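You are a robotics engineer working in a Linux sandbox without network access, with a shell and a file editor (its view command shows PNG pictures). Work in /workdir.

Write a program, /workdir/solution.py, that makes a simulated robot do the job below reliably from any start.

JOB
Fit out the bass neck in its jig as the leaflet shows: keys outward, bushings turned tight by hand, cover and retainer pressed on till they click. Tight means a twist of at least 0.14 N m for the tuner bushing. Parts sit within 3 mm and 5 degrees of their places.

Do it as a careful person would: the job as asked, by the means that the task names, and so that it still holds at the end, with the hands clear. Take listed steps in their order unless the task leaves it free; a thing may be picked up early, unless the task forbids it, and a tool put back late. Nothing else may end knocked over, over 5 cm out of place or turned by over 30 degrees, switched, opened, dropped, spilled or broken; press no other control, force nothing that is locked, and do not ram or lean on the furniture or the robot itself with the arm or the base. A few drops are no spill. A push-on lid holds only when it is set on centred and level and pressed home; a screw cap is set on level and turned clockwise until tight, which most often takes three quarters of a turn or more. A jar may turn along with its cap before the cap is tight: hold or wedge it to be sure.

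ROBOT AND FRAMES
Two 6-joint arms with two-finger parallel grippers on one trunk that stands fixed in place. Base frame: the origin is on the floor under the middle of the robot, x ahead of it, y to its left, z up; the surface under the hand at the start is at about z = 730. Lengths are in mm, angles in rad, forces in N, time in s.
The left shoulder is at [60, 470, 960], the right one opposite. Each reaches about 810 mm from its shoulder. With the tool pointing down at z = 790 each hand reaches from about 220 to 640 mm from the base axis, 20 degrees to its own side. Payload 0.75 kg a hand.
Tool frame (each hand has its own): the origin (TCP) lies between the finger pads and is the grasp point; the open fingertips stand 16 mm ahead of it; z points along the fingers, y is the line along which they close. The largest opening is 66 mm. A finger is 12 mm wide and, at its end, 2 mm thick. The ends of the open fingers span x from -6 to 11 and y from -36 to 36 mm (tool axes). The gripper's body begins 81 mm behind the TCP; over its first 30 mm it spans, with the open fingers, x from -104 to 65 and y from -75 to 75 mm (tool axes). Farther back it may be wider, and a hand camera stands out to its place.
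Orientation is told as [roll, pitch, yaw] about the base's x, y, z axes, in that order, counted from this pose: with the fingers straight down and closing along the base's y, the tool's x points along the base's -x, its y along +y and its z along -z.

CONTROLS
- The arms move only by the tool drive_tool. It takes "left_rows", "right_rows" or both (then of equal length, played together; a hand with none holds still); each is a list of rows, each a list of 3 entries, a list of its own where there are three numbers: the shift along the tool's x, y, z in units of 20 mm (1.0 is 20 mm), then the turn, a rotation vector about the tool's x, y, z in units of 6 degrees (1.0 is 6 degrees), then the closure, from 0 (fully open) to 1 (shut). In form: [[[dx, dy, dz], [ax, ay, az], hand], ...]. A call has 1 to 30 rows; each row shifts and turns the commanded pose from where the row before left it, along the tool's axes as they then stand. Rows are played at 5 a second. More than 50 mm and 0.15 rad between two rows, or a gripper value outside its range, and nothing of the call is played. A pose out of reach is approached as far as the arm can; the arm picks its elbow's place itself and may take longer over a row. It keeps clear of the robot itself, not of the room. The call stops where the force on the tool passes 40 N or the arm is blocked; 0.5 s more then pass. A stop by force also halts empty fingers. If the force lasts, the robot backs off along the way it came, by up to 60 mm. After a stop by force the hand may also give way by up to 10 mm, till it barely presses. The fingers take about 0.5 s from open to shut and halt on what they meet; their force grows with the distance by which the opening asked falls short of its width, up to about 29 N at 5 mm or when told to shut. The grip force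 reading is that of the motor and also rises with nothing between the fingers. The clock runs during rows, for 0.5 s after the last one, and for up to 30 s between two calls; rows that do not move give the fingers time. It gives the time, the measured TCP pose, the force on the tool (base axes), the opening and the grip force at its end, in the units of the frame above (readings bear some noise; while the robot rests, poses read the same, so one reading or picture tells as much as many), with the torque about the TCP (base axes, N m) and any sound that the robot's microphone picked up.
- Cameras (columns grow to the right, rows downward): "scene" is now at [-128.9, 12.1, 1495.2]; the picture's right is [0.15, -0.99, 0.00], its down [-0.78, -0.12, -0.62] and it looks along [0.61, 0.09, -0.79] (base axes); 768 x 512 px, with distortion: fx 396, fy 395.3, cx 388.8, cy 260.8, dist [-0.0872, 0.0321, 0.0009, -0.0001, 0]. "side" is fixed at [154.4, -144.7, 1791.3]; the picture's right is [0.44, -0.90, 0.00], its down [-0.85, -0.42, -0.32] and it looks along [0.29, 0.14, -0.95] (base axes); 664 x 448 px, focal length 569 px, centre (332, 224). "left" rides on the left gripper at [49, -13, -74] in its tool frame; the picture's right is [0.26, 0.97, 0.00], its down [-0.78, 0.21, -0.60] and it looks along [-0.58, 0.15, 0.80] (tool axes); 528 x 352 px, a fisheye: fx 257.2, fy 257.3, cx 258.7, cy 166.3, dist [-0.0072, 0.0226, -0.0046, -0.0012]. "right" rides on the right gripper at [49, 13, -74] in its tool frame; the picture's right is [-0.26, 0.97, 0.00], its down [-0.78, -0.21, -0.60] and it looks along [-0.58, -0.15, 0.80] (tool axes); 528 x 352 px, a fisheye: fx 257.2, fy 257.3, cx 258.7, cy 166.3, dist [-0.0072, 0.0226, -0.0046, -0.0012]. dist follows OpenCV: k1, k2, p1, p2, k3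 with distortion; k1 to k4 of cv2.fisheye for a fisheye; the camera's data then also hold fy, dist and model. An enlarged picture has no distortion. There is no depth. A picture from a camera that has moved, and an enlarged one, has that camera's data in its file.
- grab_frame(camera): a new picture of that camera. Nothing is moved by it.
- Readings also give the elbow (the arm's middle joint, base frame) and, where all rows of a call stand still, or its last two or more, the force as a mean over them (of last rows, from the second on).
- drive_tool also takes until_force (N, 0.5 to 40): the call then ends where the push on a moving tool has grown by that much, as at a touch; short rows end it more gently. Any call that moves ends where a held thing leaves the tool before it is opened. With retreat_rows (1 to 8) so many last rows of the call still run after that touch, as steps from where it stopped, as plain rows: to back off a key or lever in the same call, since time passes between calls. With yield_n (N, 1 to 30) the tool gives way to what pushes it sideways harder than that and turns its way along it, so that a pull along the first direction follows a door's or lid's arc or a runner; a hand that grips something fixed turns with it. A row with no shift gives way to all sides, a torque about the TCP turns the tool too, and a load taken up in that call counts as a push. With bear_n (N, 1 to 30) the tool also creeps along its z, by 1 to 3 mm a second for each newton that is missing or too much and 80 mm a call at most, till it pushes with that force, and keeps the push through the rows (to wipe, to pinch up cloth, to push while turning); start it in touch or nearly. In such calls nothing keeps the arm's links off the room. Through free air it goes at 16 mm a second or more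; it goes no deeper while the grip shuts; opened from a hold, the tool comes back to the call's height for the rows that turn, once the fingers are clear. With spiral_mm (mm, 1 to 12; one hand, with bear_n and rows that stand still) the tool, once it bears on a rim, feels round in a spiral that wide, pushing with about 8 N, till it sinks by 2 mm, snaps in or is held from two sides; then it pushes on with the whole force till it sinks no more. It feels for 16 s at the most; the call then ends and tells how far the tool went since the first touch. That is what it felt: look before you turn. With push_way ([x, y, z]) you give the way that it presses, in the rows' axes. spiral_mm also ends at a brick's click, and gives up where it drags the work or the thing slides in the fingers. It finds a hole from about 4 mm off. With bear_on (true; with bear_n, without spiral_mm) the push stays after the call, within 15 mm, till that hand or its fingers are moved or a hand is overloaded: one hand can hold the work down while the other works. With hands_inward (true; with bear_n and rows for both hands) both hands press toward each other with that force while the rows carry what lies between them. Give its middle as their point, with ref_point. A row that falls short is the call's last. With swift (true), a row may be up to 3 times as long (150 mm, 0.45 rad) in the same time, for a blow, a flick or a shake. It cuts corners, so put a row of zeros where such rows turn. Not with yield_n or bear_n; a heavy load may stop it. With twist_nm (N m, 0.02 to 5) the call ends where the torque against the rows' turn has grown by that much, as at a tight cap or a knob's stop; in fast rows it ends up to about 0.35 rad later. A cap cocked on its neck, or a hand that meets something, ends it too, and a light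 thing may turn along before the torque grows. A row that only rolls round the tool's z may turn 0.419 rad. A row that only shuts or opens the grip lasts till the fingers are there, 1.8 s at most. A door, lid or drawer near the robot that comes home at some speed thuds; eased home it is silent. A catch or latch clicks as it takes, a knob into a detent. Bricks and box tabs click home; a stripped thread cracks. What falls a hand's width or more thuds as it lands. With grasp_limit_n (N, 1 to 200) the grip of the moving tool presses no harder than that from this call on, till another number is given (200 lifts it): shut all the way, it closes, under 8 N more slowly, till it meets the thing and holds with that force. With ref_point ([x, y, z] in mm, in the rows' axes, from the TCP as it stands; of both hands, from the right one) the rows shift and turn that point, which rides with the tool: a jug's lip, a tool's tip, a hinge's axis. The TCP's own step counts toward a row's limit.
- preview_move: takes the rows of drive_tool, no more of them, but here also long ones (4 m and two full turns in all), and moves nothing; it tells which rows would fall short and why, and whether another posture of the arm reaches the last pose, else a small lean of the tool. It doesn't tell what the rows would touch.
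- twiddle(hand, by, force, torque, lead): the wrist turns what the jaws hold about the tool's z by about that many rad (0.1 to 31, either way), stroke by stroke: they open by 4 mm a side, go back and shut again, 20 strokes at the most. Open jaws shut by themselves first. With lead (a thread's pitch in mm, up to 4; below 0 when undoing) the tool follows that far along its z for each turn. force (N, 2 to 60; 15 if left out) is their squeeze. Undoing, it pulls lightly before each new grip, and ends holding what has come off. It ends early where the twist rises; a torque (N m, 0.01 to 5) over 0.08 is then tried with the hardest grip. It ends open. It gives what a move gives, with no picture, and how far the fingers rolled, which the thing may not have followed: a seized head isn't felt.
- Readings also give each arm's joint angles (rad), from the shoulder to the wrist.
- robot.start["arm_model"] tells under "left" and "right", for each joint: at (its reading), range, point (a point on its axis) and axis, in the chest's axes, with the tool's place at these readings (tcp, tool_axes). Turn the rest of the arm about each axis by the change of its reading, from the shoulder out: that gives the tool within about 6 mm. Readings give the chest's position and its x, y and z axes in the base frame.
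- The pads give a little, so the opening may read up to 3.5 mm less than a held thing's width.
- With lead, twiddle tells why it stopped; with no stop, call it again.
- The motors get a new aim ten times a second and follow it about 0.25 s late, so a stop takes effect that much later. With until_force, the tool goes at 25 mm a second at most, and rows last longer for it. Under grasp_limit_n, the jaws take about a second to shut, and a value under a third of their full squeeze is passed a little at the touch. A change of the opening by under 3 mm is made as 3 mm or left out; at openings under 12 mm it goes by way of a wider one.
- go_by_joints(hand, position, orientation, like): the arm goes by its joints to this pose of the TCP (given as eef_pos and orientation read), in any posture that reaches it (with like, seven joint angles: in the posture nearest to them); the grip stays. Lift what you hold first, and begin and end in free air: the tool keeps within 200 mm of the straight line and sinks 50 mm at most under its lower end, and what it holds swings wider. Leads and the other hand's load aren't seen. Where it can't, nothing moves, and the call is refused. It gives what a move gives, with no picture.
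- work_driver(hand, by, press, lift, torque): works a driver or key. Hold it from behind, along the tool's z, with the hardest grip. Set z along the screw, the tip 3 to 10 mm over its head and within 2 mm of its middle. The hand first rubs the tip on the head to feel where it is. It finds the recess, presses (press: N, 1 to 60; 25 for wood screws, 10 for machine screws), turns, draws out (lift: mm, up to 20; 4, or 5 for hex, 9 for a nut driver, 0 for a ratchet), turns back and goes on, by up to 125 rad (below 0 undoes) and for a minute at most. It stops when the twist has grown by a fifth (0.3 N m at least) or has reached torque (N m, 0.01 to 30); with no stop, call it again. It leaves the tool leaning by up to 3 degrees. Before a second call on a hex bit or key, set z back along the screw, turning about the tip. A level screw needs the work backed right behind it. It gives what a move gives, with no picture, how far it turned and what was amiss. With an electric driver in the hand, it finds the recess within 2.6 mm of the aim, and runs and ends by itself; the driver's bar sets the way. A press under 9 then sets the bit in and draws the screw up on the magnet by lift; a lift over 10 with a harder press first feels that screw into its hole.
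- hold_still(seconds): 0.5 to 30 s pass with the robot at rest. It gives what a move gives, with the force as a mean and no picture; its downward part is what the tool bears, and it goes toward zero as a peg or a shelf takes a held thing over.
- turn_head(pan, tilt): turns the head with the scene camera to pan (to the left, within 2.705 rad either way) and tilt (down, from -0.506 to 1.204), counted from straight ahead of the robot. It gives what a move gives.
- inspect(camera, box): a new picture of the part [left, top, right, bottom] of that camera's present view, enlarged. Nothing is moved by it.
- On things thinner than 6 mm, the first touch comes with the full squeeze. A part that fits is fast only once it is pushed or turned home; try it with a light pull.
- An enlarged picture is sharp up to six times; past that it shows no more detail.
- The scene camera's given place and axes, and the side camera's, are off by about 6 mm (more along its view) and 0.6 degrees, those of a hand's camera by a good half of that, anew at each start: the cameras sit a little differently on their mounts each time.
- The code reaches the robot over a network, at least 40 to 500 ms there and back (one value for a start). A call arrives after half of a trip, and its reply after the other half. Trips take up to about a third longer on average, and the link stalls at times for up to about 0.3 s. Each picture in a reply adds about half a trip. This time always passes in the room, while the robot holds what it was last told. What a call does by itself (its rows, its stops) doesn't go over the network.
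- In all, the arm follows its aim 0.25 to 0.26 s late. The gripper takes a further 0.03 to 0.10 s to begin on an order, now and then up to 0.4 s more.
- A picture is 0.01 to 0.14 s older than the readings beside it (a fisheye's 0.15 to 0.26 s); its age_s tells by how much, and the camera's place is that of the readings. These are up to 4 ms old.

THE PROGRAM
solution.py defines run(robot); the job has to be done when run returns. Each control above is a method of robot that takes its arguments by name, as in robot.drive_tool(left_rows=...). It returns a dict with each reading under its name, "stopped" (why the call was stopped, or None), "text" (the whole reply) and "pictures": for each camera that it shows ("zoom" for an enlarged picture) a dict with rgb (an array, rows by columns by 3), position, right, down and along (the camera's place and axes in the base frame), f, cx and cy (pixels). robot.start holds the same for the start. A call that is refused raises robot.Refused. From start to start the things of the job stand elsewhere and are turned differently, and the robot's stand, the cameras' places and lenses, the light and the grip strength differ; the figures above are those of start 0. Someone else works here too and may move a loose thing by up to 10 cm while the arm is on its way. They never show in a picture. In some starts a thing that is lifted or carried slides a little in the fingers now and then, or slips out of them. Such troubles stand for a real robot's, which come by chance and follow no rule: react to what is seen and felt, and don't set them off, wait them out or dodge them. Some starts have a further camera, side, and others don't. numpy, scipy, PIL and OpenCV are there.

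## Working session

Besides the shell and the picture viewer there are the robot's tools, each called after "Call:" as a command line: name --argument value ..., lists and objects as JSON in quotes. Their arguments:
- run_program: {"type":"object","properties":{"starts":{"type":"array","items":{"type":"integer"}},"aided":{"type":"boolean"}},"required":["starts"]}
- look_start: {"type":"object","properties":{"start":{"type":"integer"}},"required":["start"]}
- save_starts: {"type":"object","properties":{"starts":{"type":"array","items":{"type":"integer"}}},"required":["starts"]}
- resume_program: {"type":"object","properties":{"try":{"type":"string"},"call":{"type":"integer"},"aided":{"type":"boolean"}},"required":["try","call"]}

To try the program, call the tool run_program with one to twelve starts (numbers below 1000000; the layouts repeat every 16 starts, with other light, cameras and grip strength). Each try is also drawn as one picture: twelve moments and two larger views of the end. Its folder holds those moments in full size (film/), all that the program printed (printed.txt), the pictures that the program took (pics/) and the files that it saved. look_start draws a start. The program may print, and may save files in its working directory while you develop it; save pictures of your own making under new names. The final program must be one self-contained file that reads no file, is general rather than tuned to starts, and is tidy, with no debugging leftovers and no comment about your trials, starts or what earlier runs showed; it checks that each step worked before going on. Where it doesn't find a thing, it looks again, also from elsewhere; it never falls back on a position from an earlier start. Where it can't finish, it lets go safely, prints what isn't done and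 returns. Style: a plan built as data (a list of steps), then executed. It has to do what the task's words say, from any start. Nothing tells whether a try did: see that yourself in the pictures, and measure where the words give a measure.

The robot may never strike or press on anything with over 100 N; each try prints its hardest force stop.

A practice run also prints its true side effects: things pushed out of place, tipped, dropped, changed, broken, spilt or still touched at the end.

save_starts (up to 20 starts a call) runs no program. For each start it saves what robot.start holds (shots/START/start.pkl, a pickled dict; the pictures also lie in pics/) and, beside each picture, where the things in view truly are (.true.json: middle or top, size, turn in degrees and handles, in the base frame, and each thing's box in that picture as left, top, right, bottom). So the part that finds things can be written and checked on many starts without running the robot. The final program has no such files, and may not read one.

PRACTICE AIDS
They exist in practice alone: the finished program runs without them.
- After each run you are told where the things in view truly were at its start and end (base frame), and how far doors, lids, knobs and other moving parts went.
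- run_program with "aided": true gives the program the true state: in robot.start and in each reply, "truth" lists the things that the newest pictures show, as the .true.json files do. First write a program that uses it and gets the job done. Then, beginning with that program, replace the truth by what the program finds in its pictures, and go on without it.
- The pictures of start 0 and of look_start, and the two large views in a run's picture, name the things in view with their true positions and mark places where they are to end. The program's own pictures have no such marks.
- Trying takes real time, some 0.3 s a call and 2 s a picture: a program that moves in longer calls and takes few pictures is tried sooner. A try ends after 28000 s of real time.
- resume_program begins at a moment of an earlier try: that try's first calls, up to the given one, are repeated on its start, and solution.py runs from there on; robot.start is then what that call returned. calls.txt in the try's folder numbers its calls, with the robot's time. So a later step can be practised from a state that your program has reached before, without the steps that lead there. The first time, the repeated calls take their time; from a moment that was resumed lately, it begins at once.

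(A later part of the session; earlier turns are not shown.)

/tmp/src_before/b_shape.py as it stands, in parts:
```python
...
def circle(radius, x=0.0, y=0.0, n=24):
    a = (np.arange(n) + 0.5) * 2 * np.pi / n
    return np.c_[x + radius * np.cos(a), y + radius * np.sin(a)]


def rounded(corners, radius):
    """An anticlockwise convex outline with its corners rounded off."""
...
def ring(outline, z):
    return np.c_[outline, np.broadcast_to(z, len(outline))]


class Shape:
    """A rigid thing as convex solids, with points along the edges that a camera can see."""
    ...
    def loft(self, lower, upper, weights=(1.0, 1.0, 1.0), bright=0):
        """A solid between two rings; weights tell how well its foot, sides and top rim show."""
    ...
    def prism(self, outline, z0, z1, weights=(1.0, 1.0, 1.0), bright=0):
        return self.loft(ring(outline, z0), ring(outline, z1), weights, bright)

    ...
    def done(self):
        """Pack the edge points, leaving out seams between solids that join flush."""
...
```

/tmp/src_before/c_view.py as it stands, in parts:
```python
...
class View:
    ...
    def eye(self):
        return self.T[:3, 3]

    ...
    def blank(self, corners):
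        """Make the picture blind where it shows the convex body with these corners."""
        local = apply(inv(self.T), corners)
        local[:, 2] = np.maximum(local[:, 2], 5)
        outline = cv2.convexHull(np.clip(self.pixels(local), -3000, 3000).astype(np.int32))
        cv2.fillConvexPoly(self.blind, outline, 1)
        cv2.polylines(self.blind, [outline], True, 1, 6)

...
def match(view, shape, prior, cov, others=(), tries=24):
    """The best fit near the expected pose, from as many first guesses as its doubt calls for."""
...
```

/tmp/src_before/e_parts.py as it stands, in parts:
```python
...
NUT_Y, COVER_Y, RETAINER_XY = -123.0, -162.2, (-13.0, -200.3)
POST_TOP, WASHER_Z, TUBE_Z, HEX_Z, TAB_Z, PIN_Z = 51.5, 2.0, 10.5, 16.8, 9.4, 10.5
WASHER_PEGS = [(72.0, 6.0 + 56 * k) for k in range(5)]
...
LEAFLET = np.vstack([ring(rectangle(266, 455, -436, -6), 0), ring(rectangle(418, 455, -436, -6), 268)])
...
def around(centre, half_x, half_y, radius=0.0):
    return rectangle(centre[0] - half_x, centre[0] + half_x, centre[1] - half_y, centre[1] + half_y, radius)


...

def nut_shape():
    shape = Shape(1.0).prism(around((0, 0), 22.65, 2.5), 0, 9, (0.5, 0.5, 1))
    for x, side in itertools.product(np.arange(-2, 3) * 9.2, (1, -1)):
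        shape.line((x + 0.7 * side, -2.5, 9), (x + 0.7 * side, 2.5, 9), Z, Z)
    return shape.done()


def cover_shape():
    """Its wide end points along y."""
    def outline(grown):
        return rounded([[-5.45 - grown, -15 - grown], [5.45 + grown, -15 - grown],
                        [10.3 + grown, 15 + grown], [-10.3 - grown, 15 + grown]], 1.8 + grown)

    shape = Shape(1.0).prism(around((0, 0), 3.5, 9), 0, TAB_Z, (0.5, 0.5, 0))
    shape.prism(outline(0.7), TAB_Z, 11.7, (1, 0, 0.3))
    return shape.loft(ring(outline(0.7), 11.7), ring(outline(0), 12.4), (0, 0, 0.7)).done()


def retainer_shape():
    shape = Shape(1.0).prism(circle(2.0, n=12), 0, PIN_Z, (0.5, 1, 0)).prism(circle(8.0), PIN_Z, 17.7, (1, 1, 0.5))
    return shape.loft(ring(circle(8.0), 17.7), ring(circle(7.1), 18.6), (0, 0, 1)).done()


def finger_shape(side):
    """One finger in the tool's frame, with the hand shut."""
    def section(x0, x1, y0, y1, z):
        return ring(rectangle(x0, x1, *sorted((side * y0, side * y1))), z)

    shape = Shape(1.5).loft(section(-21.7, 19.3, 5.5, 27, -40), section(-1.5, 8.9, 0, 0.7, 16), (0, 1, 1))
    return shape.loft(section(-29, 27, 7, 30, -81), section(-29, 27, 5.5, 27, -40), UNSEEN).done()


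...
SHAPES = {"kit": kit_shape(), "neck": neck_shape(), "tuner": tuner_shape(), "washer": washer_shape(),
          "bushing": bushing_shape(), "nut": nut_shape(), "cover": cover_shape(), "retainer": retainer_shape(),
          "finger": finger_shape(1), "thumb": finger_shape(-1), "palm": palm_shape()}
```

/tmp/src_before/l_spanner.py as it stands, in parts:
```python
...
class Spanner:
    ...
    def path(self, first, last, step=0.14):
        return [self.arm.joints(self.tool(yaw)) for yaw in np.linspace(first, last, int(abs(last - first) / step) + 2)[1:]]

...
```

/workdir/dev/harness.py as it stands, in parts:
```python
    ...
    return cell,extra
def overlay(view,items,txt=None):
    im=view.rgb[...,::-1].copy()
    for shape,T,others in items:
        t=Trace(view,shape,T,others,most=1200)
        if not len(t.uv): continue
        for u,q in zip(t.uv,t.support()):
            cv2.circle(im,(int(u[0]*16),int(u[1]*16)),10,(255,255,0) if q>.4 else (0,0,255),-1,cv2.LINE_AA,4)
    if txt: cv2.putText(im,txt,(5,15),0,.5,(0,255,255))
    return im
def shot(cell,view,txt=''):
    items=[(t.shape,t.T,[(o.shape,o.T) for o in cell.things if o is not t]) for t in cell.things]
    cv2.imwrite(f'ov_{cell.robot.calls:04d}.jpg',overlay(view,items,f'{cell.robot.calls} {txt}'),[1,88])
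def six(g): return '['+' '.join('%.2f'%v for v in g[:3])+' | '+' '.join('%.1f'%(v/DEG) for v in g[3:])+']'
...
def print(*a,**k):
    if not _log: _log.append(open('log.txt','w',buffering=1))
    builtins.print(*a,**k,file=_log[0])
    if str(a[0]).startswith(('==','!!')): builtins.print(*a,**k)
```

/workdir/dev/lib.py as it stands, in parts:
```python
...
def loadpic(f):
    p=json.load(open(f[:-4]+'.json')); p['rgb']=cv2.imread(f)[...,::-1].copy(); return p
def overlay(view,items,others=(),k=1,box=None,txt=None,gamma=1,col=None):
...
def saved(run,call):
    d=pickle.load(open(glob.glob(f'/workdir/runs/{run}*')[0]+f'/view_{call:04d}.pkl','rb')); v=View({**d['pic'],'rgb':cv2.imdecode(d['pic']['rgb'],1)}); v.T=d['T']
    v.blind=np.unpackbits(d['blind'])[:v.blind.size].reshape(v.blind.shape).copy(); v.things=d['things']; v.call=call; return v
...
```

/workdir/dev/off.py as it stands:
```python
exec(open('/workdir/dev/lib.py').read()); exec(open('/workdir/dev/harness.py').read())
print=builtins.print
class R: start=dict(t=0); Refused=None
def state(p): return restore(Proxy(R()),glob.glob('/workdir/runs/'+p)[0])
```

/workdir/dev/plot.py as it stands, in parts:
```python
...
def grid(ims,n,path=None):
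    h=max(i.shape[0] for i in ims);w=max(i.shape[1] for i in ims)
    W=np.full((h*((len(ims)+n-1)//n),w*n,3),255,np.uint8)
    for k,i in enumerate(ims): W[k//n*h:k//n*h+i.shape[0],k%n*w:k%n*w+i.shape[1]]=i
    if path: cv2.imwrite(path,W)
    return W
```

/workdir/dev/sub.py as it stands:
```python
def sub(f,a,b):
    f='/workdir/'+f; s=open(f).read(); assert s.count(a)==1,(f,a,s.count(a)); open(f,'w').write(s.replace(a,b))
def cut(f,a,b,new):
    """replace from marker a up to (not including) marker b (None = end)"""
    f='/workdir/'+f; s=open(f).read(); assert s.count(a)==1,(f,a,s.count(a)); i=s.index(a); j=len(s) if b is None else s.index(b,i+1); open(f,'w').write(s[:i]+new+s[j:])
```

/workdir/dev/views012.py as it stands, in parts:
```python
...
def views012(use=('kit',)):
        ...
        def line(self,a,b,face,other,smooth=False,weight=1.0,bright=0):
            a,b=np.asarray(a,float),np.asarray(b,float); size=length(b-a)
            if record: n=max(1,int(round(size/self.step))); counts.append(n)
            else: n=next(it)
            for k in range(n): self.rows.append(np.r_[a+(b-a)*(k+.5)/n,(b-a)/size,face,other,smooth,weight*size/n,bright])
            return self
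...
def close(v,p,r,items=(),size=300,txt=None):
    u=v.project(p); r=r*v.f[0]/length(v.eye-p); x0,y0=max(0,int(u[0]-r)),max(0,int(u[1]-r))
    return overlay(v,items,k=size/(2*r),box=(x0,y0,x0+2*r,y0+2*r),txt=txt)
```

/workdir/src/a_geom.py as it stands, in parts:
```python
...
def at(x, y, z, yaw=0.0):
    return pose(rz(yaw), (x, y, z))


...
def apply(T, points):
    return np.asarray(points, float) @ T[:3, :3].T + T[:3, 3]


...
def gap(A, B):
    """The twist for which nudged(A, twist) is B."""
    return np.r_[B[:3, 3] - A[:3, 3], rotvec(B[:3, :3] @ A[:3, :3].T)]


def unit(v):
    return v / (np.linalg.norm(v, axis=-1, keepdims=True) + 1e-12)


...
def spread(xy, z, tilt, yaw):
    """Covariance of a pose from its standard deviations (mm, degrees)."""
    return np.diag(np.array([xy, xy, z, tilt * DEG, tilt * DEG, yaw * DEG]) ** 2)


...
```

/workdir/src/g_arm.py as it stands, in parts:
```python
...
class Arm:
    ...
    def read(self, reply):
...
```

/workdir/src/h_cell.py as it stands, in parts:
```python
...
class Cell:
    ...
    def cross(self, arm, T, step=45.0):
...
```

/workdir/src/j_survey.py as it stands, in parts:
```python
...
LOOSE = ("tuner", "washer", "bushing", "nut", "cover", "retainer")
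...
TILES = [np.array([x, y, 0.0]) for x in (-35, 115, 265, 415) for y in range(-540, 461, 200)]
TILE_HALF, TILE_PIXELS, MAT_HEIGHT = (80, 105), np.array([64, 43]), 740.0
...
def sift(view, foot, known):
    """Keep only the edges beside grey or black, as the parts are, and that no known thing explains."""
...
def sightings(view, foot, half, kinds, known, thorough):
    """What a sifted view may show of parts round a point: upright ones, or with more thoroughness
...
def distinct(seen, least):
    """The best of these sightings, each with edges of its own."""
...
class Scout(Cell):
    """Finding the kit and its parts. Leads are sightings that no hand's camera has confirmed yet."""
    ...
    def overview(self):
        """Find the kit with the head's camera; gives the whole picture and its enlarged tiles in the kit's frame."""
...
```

```bash
cd /workdir && python - <<'E'
exec(open('dev/sub.py').read())
sub('src/e_parts.py',"POST_TOP, WASHER_Z, TUBE_Z, HEX_Z, TAB_Z, PIN_Z = 51.5, 2.0, 10.5, 16.8, 9.4, 10.5","POST_TOP, WASHER_Z, TUBE_Z, HEX_Z, TAB_Z, PIN_Z = 51.5, 2.0, 10.5, 16.8, 6.5, 8.7")
cut('src/e_parts.py','def nut_shape','def finger_shape','''def nut_shape():
    shape = Shape(1.0).prism(around((0, 0), 22.5, 2.5), 0, 9, (0.5, 0.5, 1))
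    for x, side in itertools.product(np.arange(-2, 3) * 9.0, (1, -1)):
        shape.line((x + 0.7 * side, -2.5, 9), (x + 0.7 * side, 2.5, 9), Z, Z)
    return shape.done()


def cover_shape():
    """Its wide end points along y."""
    def outline(less):
        narrow, wide, half = 5.85 - less, 10.8 - less, 15.4 - less
        return rounded([[-narrow, -half], [narrow, -half], [wide, half], [-wide, half]], 2.5 - less)

    shape = Shape(1.0).prism(around((0, 0), 2.8, 8.4), 0, TAB_Z, (0.5, 0.5, 0))
    shape.prism(outline(0), TAB_Z, 9.7, (1, 0, 0.3))
    return shape.loft(ring(outline(0), 9.7), ring(outline(0.6), 10.3), (0, 0, 0.7)).done()


def retainer_shape():
    shape = Shape(1.0).prism(circle(2.0, n=12), 0, PIN_Z, (0.5, 1, 0)).prism(circle(4.6, n=16), PIN_Z, 11.4, (0.7, 0.5, 0))
    shape.prism(circle(8.0), 11.4, 17.2, (1, 1, 0.5))
    return shape.loft(ring(circle(8.0), 17.2), ring(circle(7.0), 18.4), (0, 0, 1)).done()


''')
E
python - <<'E'
exec(open('/workdir/dev/views012.py').read())
from scipy.spatial import ConvexHull
# stable rests
for k in ('cover','retainer','bushing','nut'):
    S=SHAPES[k]; P=np.vstack([s[2] for s in S.solids]); 
    vol=[ConvexHull(s[2]).volume for s in S.solids]; com=np.average([s[2].mean(0) for s in S.solids],0,vol)
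    H=ConvexHull(P); faces={}
    for eq,sx in zip(H.equations,H.simplices):
        key=tuple(np.round(eq[:3],2)); faces.setdefault(key,[]).extend(sx)
    out=[]
    for n,ix in faces.items():
        n=unit(np.array(n)); Q=P[ix]; u=unit(np.cross(n,[.3,.5,.8])); v=np.cross(n,u)
        q=(np.c_[Q@u,Q@v]).astype(np.float32); d=cv2.pointPolygonTest(cv2.convexHull(q),(float(com@u),float(com@v)),True)
        if d>0.05: out.append((-n.round(2),round(d,1),round((Q[0]-com)@n,1)))
    print(k,com.round(1),len(out)); 
    for o in out[:14]: print('   ',o)
ims=[]
for c in (822,826,830,832,836,842,846,850,854,856,859,868):
    v=saved('040',c); k='cover' if c<845 else 'retainer'
    T=[t[1] for t in v.things if t[0]==k][-1]; T=T@at(0,0,2.6 if k=='cover' else 0)
    oth=[(SHAPES[t[0]],t[1]) for t in v.things if t[0]!=k]
    f=match(v,SHAPES[k],T,spread(.7,.7,2,2),oth)
    ims.append(close(v,apply(f.T,SHAPES[k].middle),20,[(SHAPES[k],f.T)],330,f'{c} {f.score:.2f} z{f.T[2,3]:.1f}'))
ims=[cv2.resize(i,(330,330)) for i in ims]
grid(ims,4,'/tmp/a.png')
E
```

```text
cover [-0.  -0.1  7.1] 10
    (array([0.83, 0.13, 0.54]), 1.0, np.float64(7.2))
    (array([0.65, 0.  , 0.76]), 1.3, np.float64(7.2))
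    (array([-0.83,  0.13,  0.54]), 1.0, np.float64(7.3))
    (array([-0.65,  0.  ,  0.76]), 1.3, np.float64(7.2))
    (array([-0.,  0.,  1.]), 2.8, np.float64(7.1))
    (array([-0.,  1., -0.]), 0.6, np.float64(15.3))
    (array([0.99, 0.16, 0.  ]), 0.6, np.float64(8.2))
    (array([-0.99,  0.16,  0.  ]), 0.6, np.float64(8.2))
    (array([-0., -1., -0.]), 0.6, np.float64(15.5))
    (array([-0., -0., -1.]), 7.6, np.float64(3.2))
retainer [-0.  -0.  13.7] 50
    (array([-0.86, -0.23,  0.46]), 0.9, np.float64(8.1))
    (array([-0.23,  0.86,  0.46]), 0.9, np.float64(8.1))
    (array([-0.86,  0.23,  0.46]), 0.9, np.float64(8.0))
    (array([0.63, 0.63, 0.46]), 0.9, np.float64(8.1))
    (array([-0.23, -0.86,  0.46]), 0.9, np.float64(8.1))
    (array([-0.63, -0.63,  0.46]), 0.9, np.float64(8.0))
    (array([ 0.86, -0.23,  0.46]), 0.9, np.float64(8.1))
    (array([0.23, 0.86, 0.46]), 0.9, np.float64(8.1))
    (array([-0.63,  0.63,  0.46]), 0.9, np.float64(8.0))
    (array([0.86, 0.23, 0.46]), 0.9, np.float64(8.1))
    (array([ 0.63, -0.63,  0.46]), 0.9, np.float64(8.0))
    (array([ 0.23, -0.86,  0.46]), 0.9, np.float64(8.1))
    (array([-0.88,  0.  ,  0.47]), 1.0, np.float64(8.1))
    (array([-0.77, -0.44,  0.47]), 0.9, np.float64(8.1))
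bushing [-0.   0.  10.9] 20
    (array([0.45, 0.78, 0.43]), 0.3, np.float64(10.0))
    (array([-0.9 ,  0.  ,  0.43]), 0.3, np.float64(10.0))
    (array([-0.45,  0.78,  0.43]), 0.3, np.float64(10.0))
    (array([ 0.9 , -0.  ,  0.43]), 0.3, np.float64(10.0))
    (array([-0.45, -0.78,  0.43]), 0.3, np.float64(10.0))
    (array([ 0.45, -0.78,  0.43]), 0.3, np.float64(10.0))
    (array([-0.82, -0.47,  0.32]), 2.7, np.float64(9.0))
    (array([-0.82,  0.47,  0.32]), 2.7, np.float64(9.0))
    (array([0.  , 0.95, 0.32]), 2.7, np.float64(9.0))
    (array([-0.87, -0.5 , -0.  ]), 0.4, np.float64(9.4))
    (array([-0.87,  0.5 ,  0.  ]), 0.4, np.float64(9.4))
    (array([0., 1., 0.]), 0.4, np.float64(9.4))
    (array([0.82, 0.47, 0.32]), 2.7, np.float64(9.0))
    (array([ 0.82, -0.47,  0.32]), 2.7, np.float64(9.0))
nut [0.  0.  4.5] 6
    (array([-0.,  1., -0.]), 4.5, np.float64(2.5))
    (array([0., 0., 1.]), 2.5, np.float64(4.5))
    (array([-1., -0., -0.]), 2.5, np.float64(22.5))
    (array([ 1., -0., -0.]), 2.5, np.float64(22.5))
    (array([-0., -0., -1.]), 2.5, np.float64(4.5))
    (array([-0., -1., -0.]), 4.5, np.float64(2.5))Traceback (most recent call last):
  File "<stdin>", line 19, in <module>
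  File "<string>", line 104, in saved
FileNotFoundError: [Errno 2] No such file or directory: '/workdir/runs/040_start5/view_0822.pkl'
```

View /tmp/a.png

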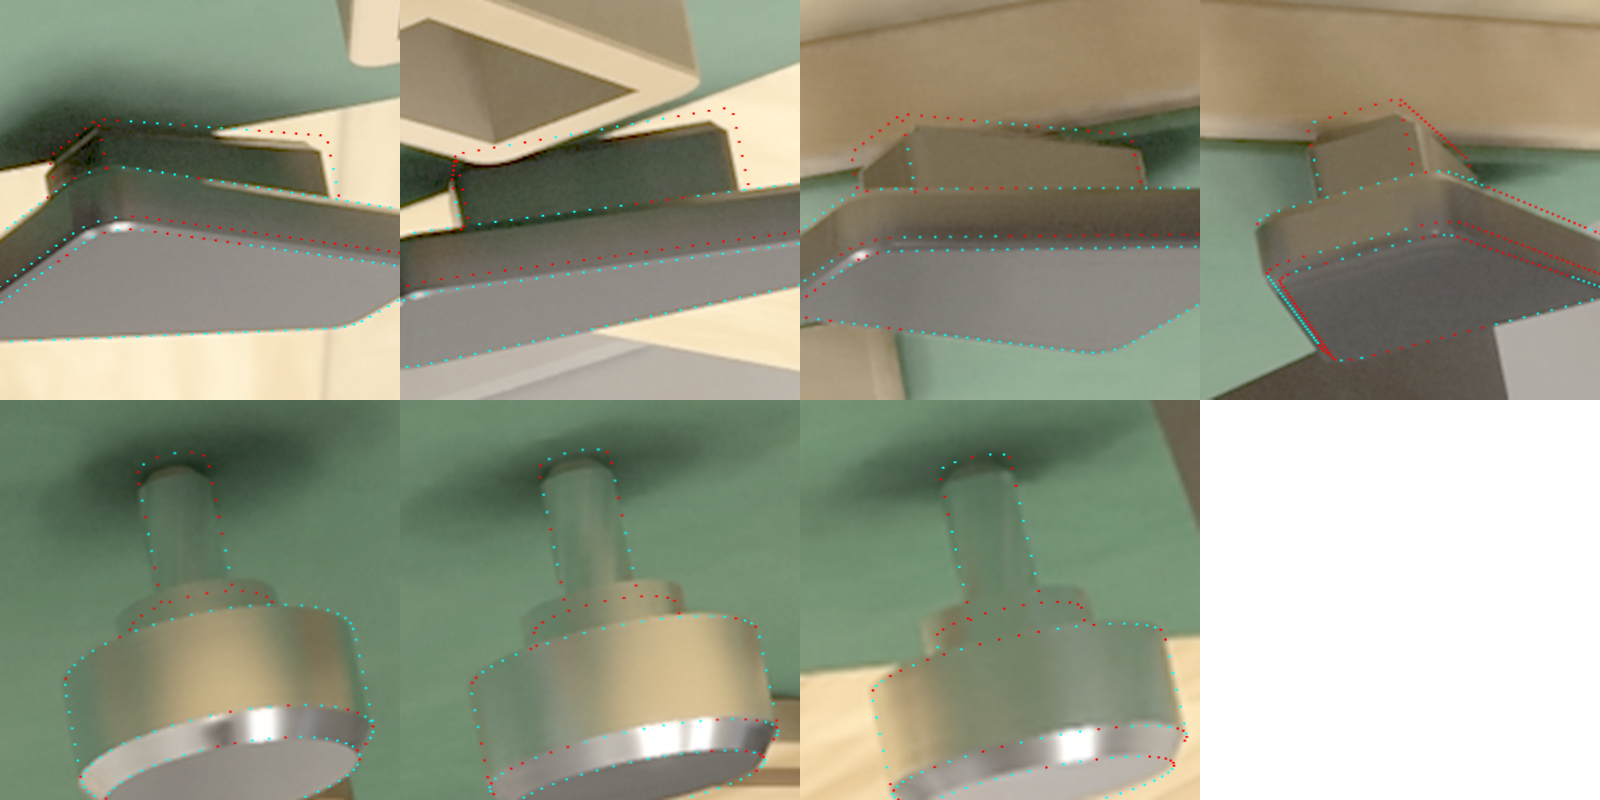

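```bash
cd /workdir && ls runs/041_start5 runs/042_start5 | head -60 | tr '\n' ' '; cat > /tmp/s1.py <<'E'
exec(open('/workdir/dev/off.py').read())
cell,_=state('040_start5/state_surveyed.pkl')
fs=sorted(glob.glob('/workdir/runs/040_start5/pics/*.png')); print([os.path.basename(f) for f in fs[:30]])
class Fake:
    def __init__(s): s.fs=[f for f in fs if 751<=int(os.path.basename(f)[:3])<=775]; s.calls=0; s.t=0
    def turn_head(s,**k): pass
    def grab_frame(s,camera): s.k=0; return {'pictures':{'scene':loadpic(s.fs[0])}}
    def inspect(s,**k): s.k+=1; return {'pictures':{'zoom':loadpic(s.fs[s.k])}}
cell.robot=Fake(); Scout.place_kit=lambda s,T:print(six(gap(np.eye(4),T)))
views=cell.overview()
pickle.dump([v.T for v in views],open('/tmp/T040.pkl','wb'))
ims=[]
for k in (1,2,7,8):
    v=views[k]; ims.append(overlay(v,[(t.shape,t.T) for t in cell.things if t.kind in('kit','neck')],txt=str(k)))
grid(ims,2,'/tmp/a.png')
E
python /tmp/s1.py
```

```text
runs/041_start5: calls.txt film film.png log.txt ov_0702.jpg ov_0705.jpg ov_0710.jpg ov_0713.jpg ov_0716.jpg pics printed.txt solution.py view_0702.pkl view_0703.pkl view_0705.pkl view_0706.pkl view_0710.pkl view_0711.pkl view_0713.pkl view_0714.pkl view_0716.pkl view_0717.pkl  runs/042_start5: calls.txt film film.png log.txt ov_0702.jpg ov_0704.jpg pics printed.txt solution.py view_0702.pkl view_0704.pkl ['746_zoom.png', '751_scene.png', '752_zoom.png', '753_zoom.png', '754_zoom.png', '755_zoom.png', '756_zoom.png', '757_zoom.png', '758_zoom.png', '759_zoom.png', '760_zoom.png', '761_zoom.png', '762_zoom.png', '763_zoom.png', '764_zoom.png', '765_zoom.png', '766_zoom.png', '767_zoom.png', '768_zoom.png', '769_zoom.png', '770_zoom.png', '771_zoom.png', '772_zoom.png', '773_zoom.png', '774_zoom.png', '775_zoom.png', '777_zoom.png',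 '779_zoom.png', '783_scene.png', '784_zoom.png']
[352.09 43.77 746.44 | 0.0 -0.0 -0.1]Traceback (most recent call last):
  File "/tmp/s1.py", line 14, in <module>
    v=views[k]; ims.append(overlay(v,[(t.shape,t.T) for t in cell.things if t.kind in('kit','neck')],txt=str(k)))
                           ~~~~~~~^^^^^^^^^^^^^^^^^^^^^^^^^^^^^^^^^^^^^^^^^^^^^^^^^^^^^^^^^^^^^^^^^^^^^^^^^^^^^^
  File "<string>", line 40, in overlay
ValueError: not enough values to unpack (expected 3, got 2)
```

View /tmp/a.png

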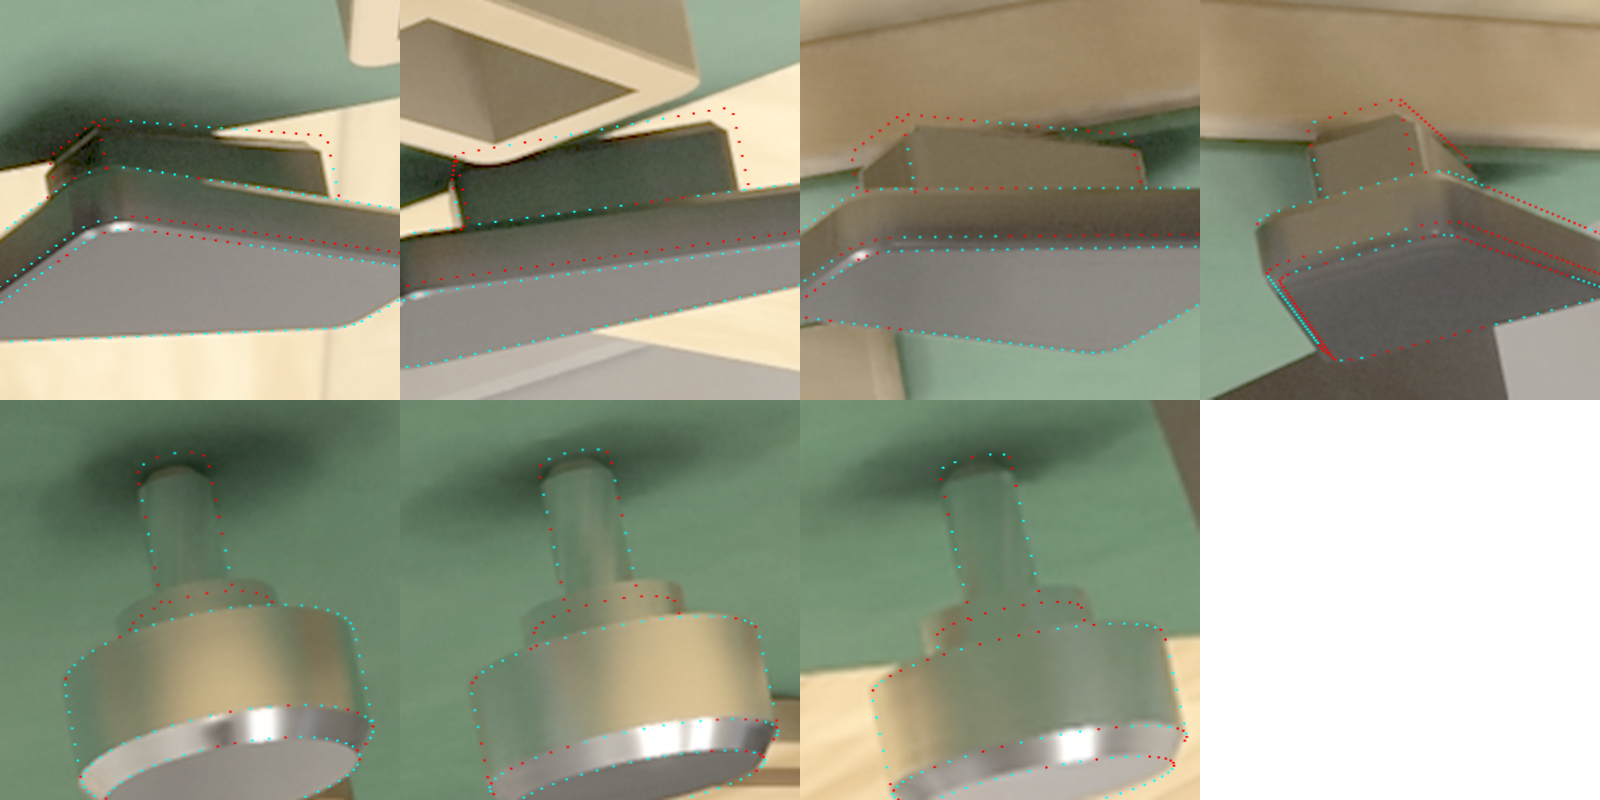

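```bash
cd /workdir && sed -i 's/^def overlay(view,items,txt=None):/def dots(view,items,txt=None):/; s/overlay(view,items,f/dots(view,items,f/' dev/harness.py && rm /tmp/a.png && cat >> /tmp/s1.py <<'E'
known=cell.known()
for k in (1,2,7,8):
    v=views[k]; foot=TILES[k-1]; v.blank(LEAFLET); sift(v,foot,known)
    seen=sightings(v,foot,TILE_HALF,LOOSE[2:],known,0)
    print(k,[(s.kind,s.foot.round().tolist(),round(s.score,2),round(s.worth)) for s in sorted(seen,key=lambda s:-s.worth)[:7]])
    ims[(1,2,7,8).index(k)]=(overlay(v,[(s.shape,s.T) for s in distinct(seen,12)],txt=str(k))*(0.4+0.6*v.gate*(1-v.blind))[...,None]).astype(np.uint8)
grid(ims,2,'/tmp/a.png')
E
python /tmp/s1.py
```

```text
['746_zoom.png', '751_scene.png', '752_zoom.png', '753_zoom.png', '754_zoom.png', '755_zoom.png', '756_zoom.png', '757_zoom.png', '758_zoom.png', '759_zoom.png', '760_zoom.png', '761_zoom.png', '762_zoom.png', '763_zoom.png', '764_zoom.png', '765_zoom.png', '766_zoom.png', '767_zoom.png', '768_zoom.png', '769_zoom.png', '770_zoom.png', '771_zoom.png', '772_zoom.png', '773_zoom.png', '774_zoom.png', '775_zoom.png', '777_zoom.png', '779_zoom.png', '783_scene.png', '784_zoom.png']
[352.09 43.77 746.44 | 0.0 -0.0 -0.1]
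1 [('cover', [-27.0, -494.0, -6.0], np.float64(0.56), 62), ('cover', [-16.0, -445.0, 0.0], np.float64(0.19), -15)]
2 [('nut', [13.0, -360.0, -0.0], np.float64(0.44), 68), ('nut', [5.0, -360.0, -0.0], np.float64(0.33), 29), ('nut', [22.0, -360.0, -0.0], np.float64(0.32), 25), ('cover', [-17.0, -445.0, -0.0], np.float64(0.18), -20)]
7 [('bushing', [195.0, -448.0, -0.0], np.float64(0.66), 110), ('retainer', [75.0, -441.0, 0.0], np.float64(0.51), 54), ('retainer', [195.0, -445.0, 0.0], np.float64(0.32), 9), ('cover', [197.0, -448.0, -0.0], np.float64(0.2), -12), ('bushing', [74.0, -443.0, -0.0], np.float64(0.2), -16), ('cover', [170.0, -434.0, -0.0], np.float64(0.16), -20)]
8 [('bushing', [159.0, -421.0, -0.0], np.float64(0.65), 133), ('retainer', [75.0, -441.0, -0.0], np.float64(0.5), 55), ('cover', [111.0, -289.0, 16.0], np.float64(0.57), 20), ('retainer', [160.0, -423.0, -0.0], np.float64(0.3), 9), ('cover', [108.0, -257.0, -0.0], np.float64(0.05), -18), ('cover', [176.0, -426.0, 0.0], np.float64(0.17), -18), ('cover', [171.0, -434.0, -0.0], np.float64(0.16), -21)]
```

View /tmp/a.png

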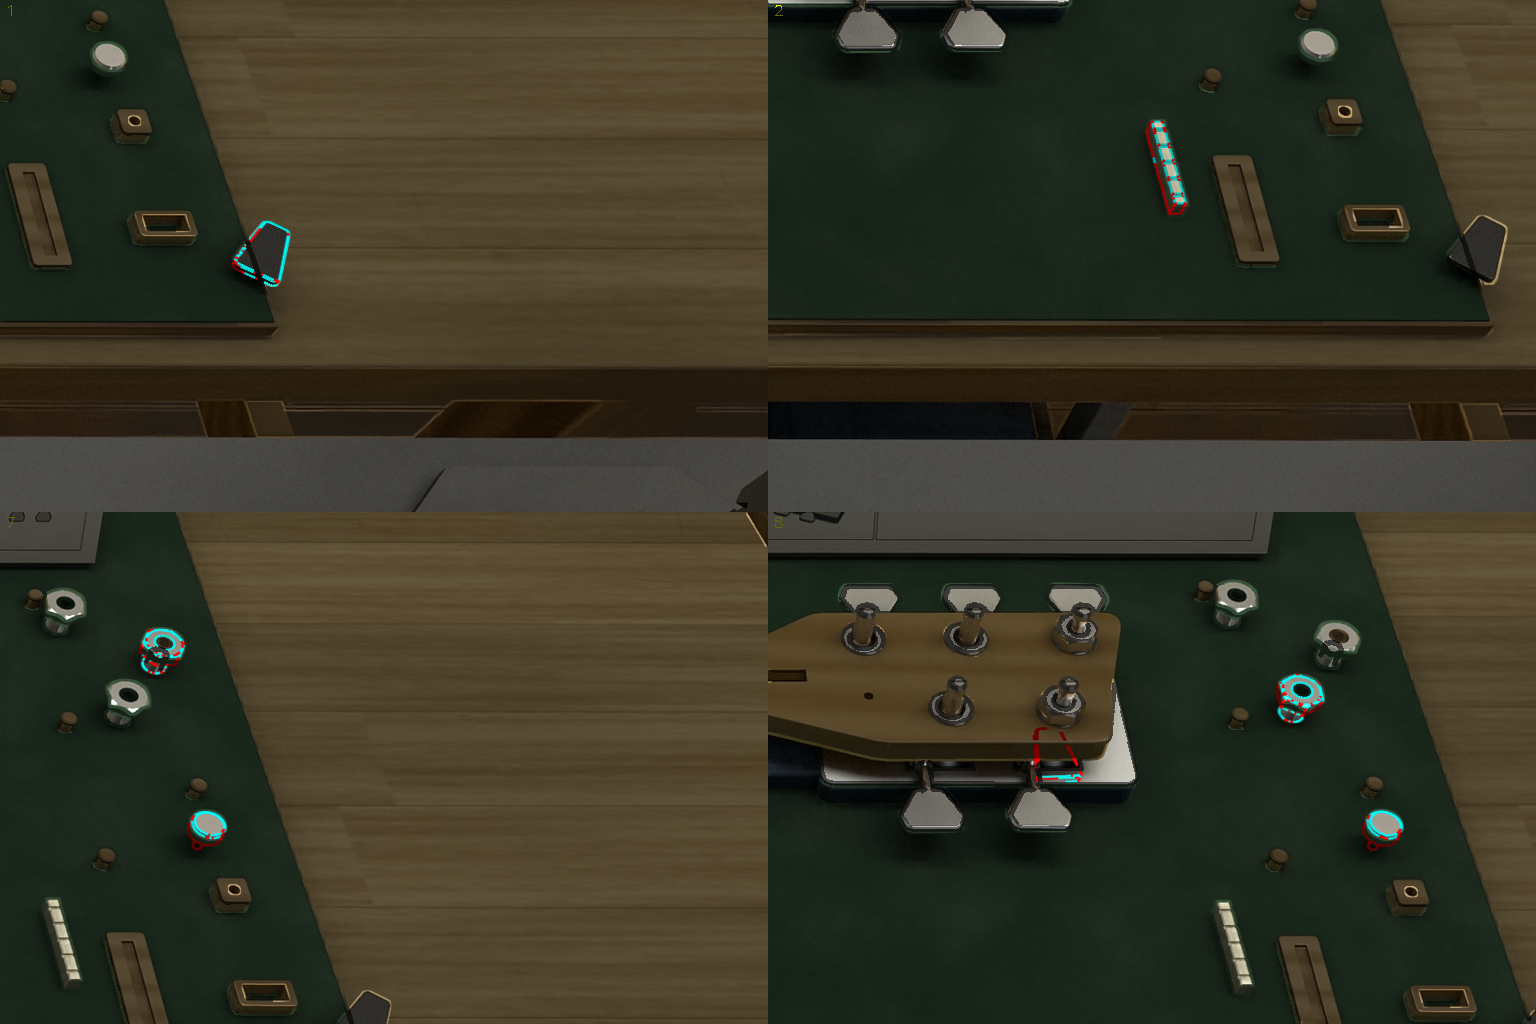

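```bash
cd /workdir && head -26 runs/040_start5/log.txt | cut -c1-200; python - <<'E'
exec(open('/workdir/dev/off.py').read())
cell,_=state('036_start5/state_bush.pkl')
for t in cell.things: print(t.kind,t.T[:3,3].round(1),t.fitted,t.sure)
E
```

```text
[700] t=1634.3 survey cpu 24 neck [144.56 0.60 26.91 | -0.0 0.1 0.2]
     tuner
     washer
     bushing 133*@(159,-421,-0)
     nut 66*@(13,-360,-0) 23@(106,77,-0)
     cover 74*@(-28,-493,-7)
     retainer 58*@(80,-445,-6) 13@(-21,-449,-0)t61
== checkpoint surveyed call 700 t 1634.3
  [702] look r kit:0.94/783
  [704] look r kit:0.96/678
[704] examine nut [  13. -360.   -0.] -> [] ['kit:0.96/678'] calls 4 cpu 0.8
[732] t=1681.8 survey cpu 24 neck [144.56 0.60 26.91 | -0.0 0.1 0.2]
     tuner
     washer
     bushing 131*@(159,-421,-0)
     nut 65*@(13,-360,-0) 22@(106,77,-0)
     cover 75*@(-28,-493,-8)
     retainer 58*@(80,-445,-7) 13@(-21,-449,-0)t61
  [734] look r kit:0.93/783
  [736] look r kit:0.96/680
[736] examine nut [  13. -360.   -0.] -> [] ['kit:0.96/680'] calls 4 cpu 0.9
  [738] look r kit:0.77/489 neck:0.77/421
  [742] look l kit:0.71/511 neck:0.89/285
[742] examine nut [106.  77.  -0.] -> [('bushing', array([111. ,  56.8,  -2.6]), 'up', array([ 0.47, -0.09,  0.88]), -169)] ['bushing:0.17/36!'] calls 6 cpu 22.4
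  [746] look r kit:0.88/747
  [748] look r kit:0.96/534
kit [ 0.  -0.  -0.1] False True
neck [144.6   0.6  26.9] True True
tuner [ 122.7 -238.2   12.1] True True
washer [ 123.1 -289.    42.1] True True
tuner [ 122.9 -289.9   12.1] True True
washer [ 124.  -237.6   42.4] True True
tuner [ 168.3 -200.1   11.9] True True
washer [ 169.7 -302.9   42.2] True True
tuner [ 168.5 -252.2   12.1] True True
washer [ 167.7 -199.9   42.5] True True
tuner [ 168.5 -304.    12.2] True True
washer [ 169.6 -251.9   41.8] True True
nut [  14. -360.    0.] False True
bushing [ 168.9 -304.1   33.8] True True
bushing [ 123.  -290.    32.8] True True
bushing [ 160. -421.    0.] False True
bushing [ 197. -448.    0.] False True
```

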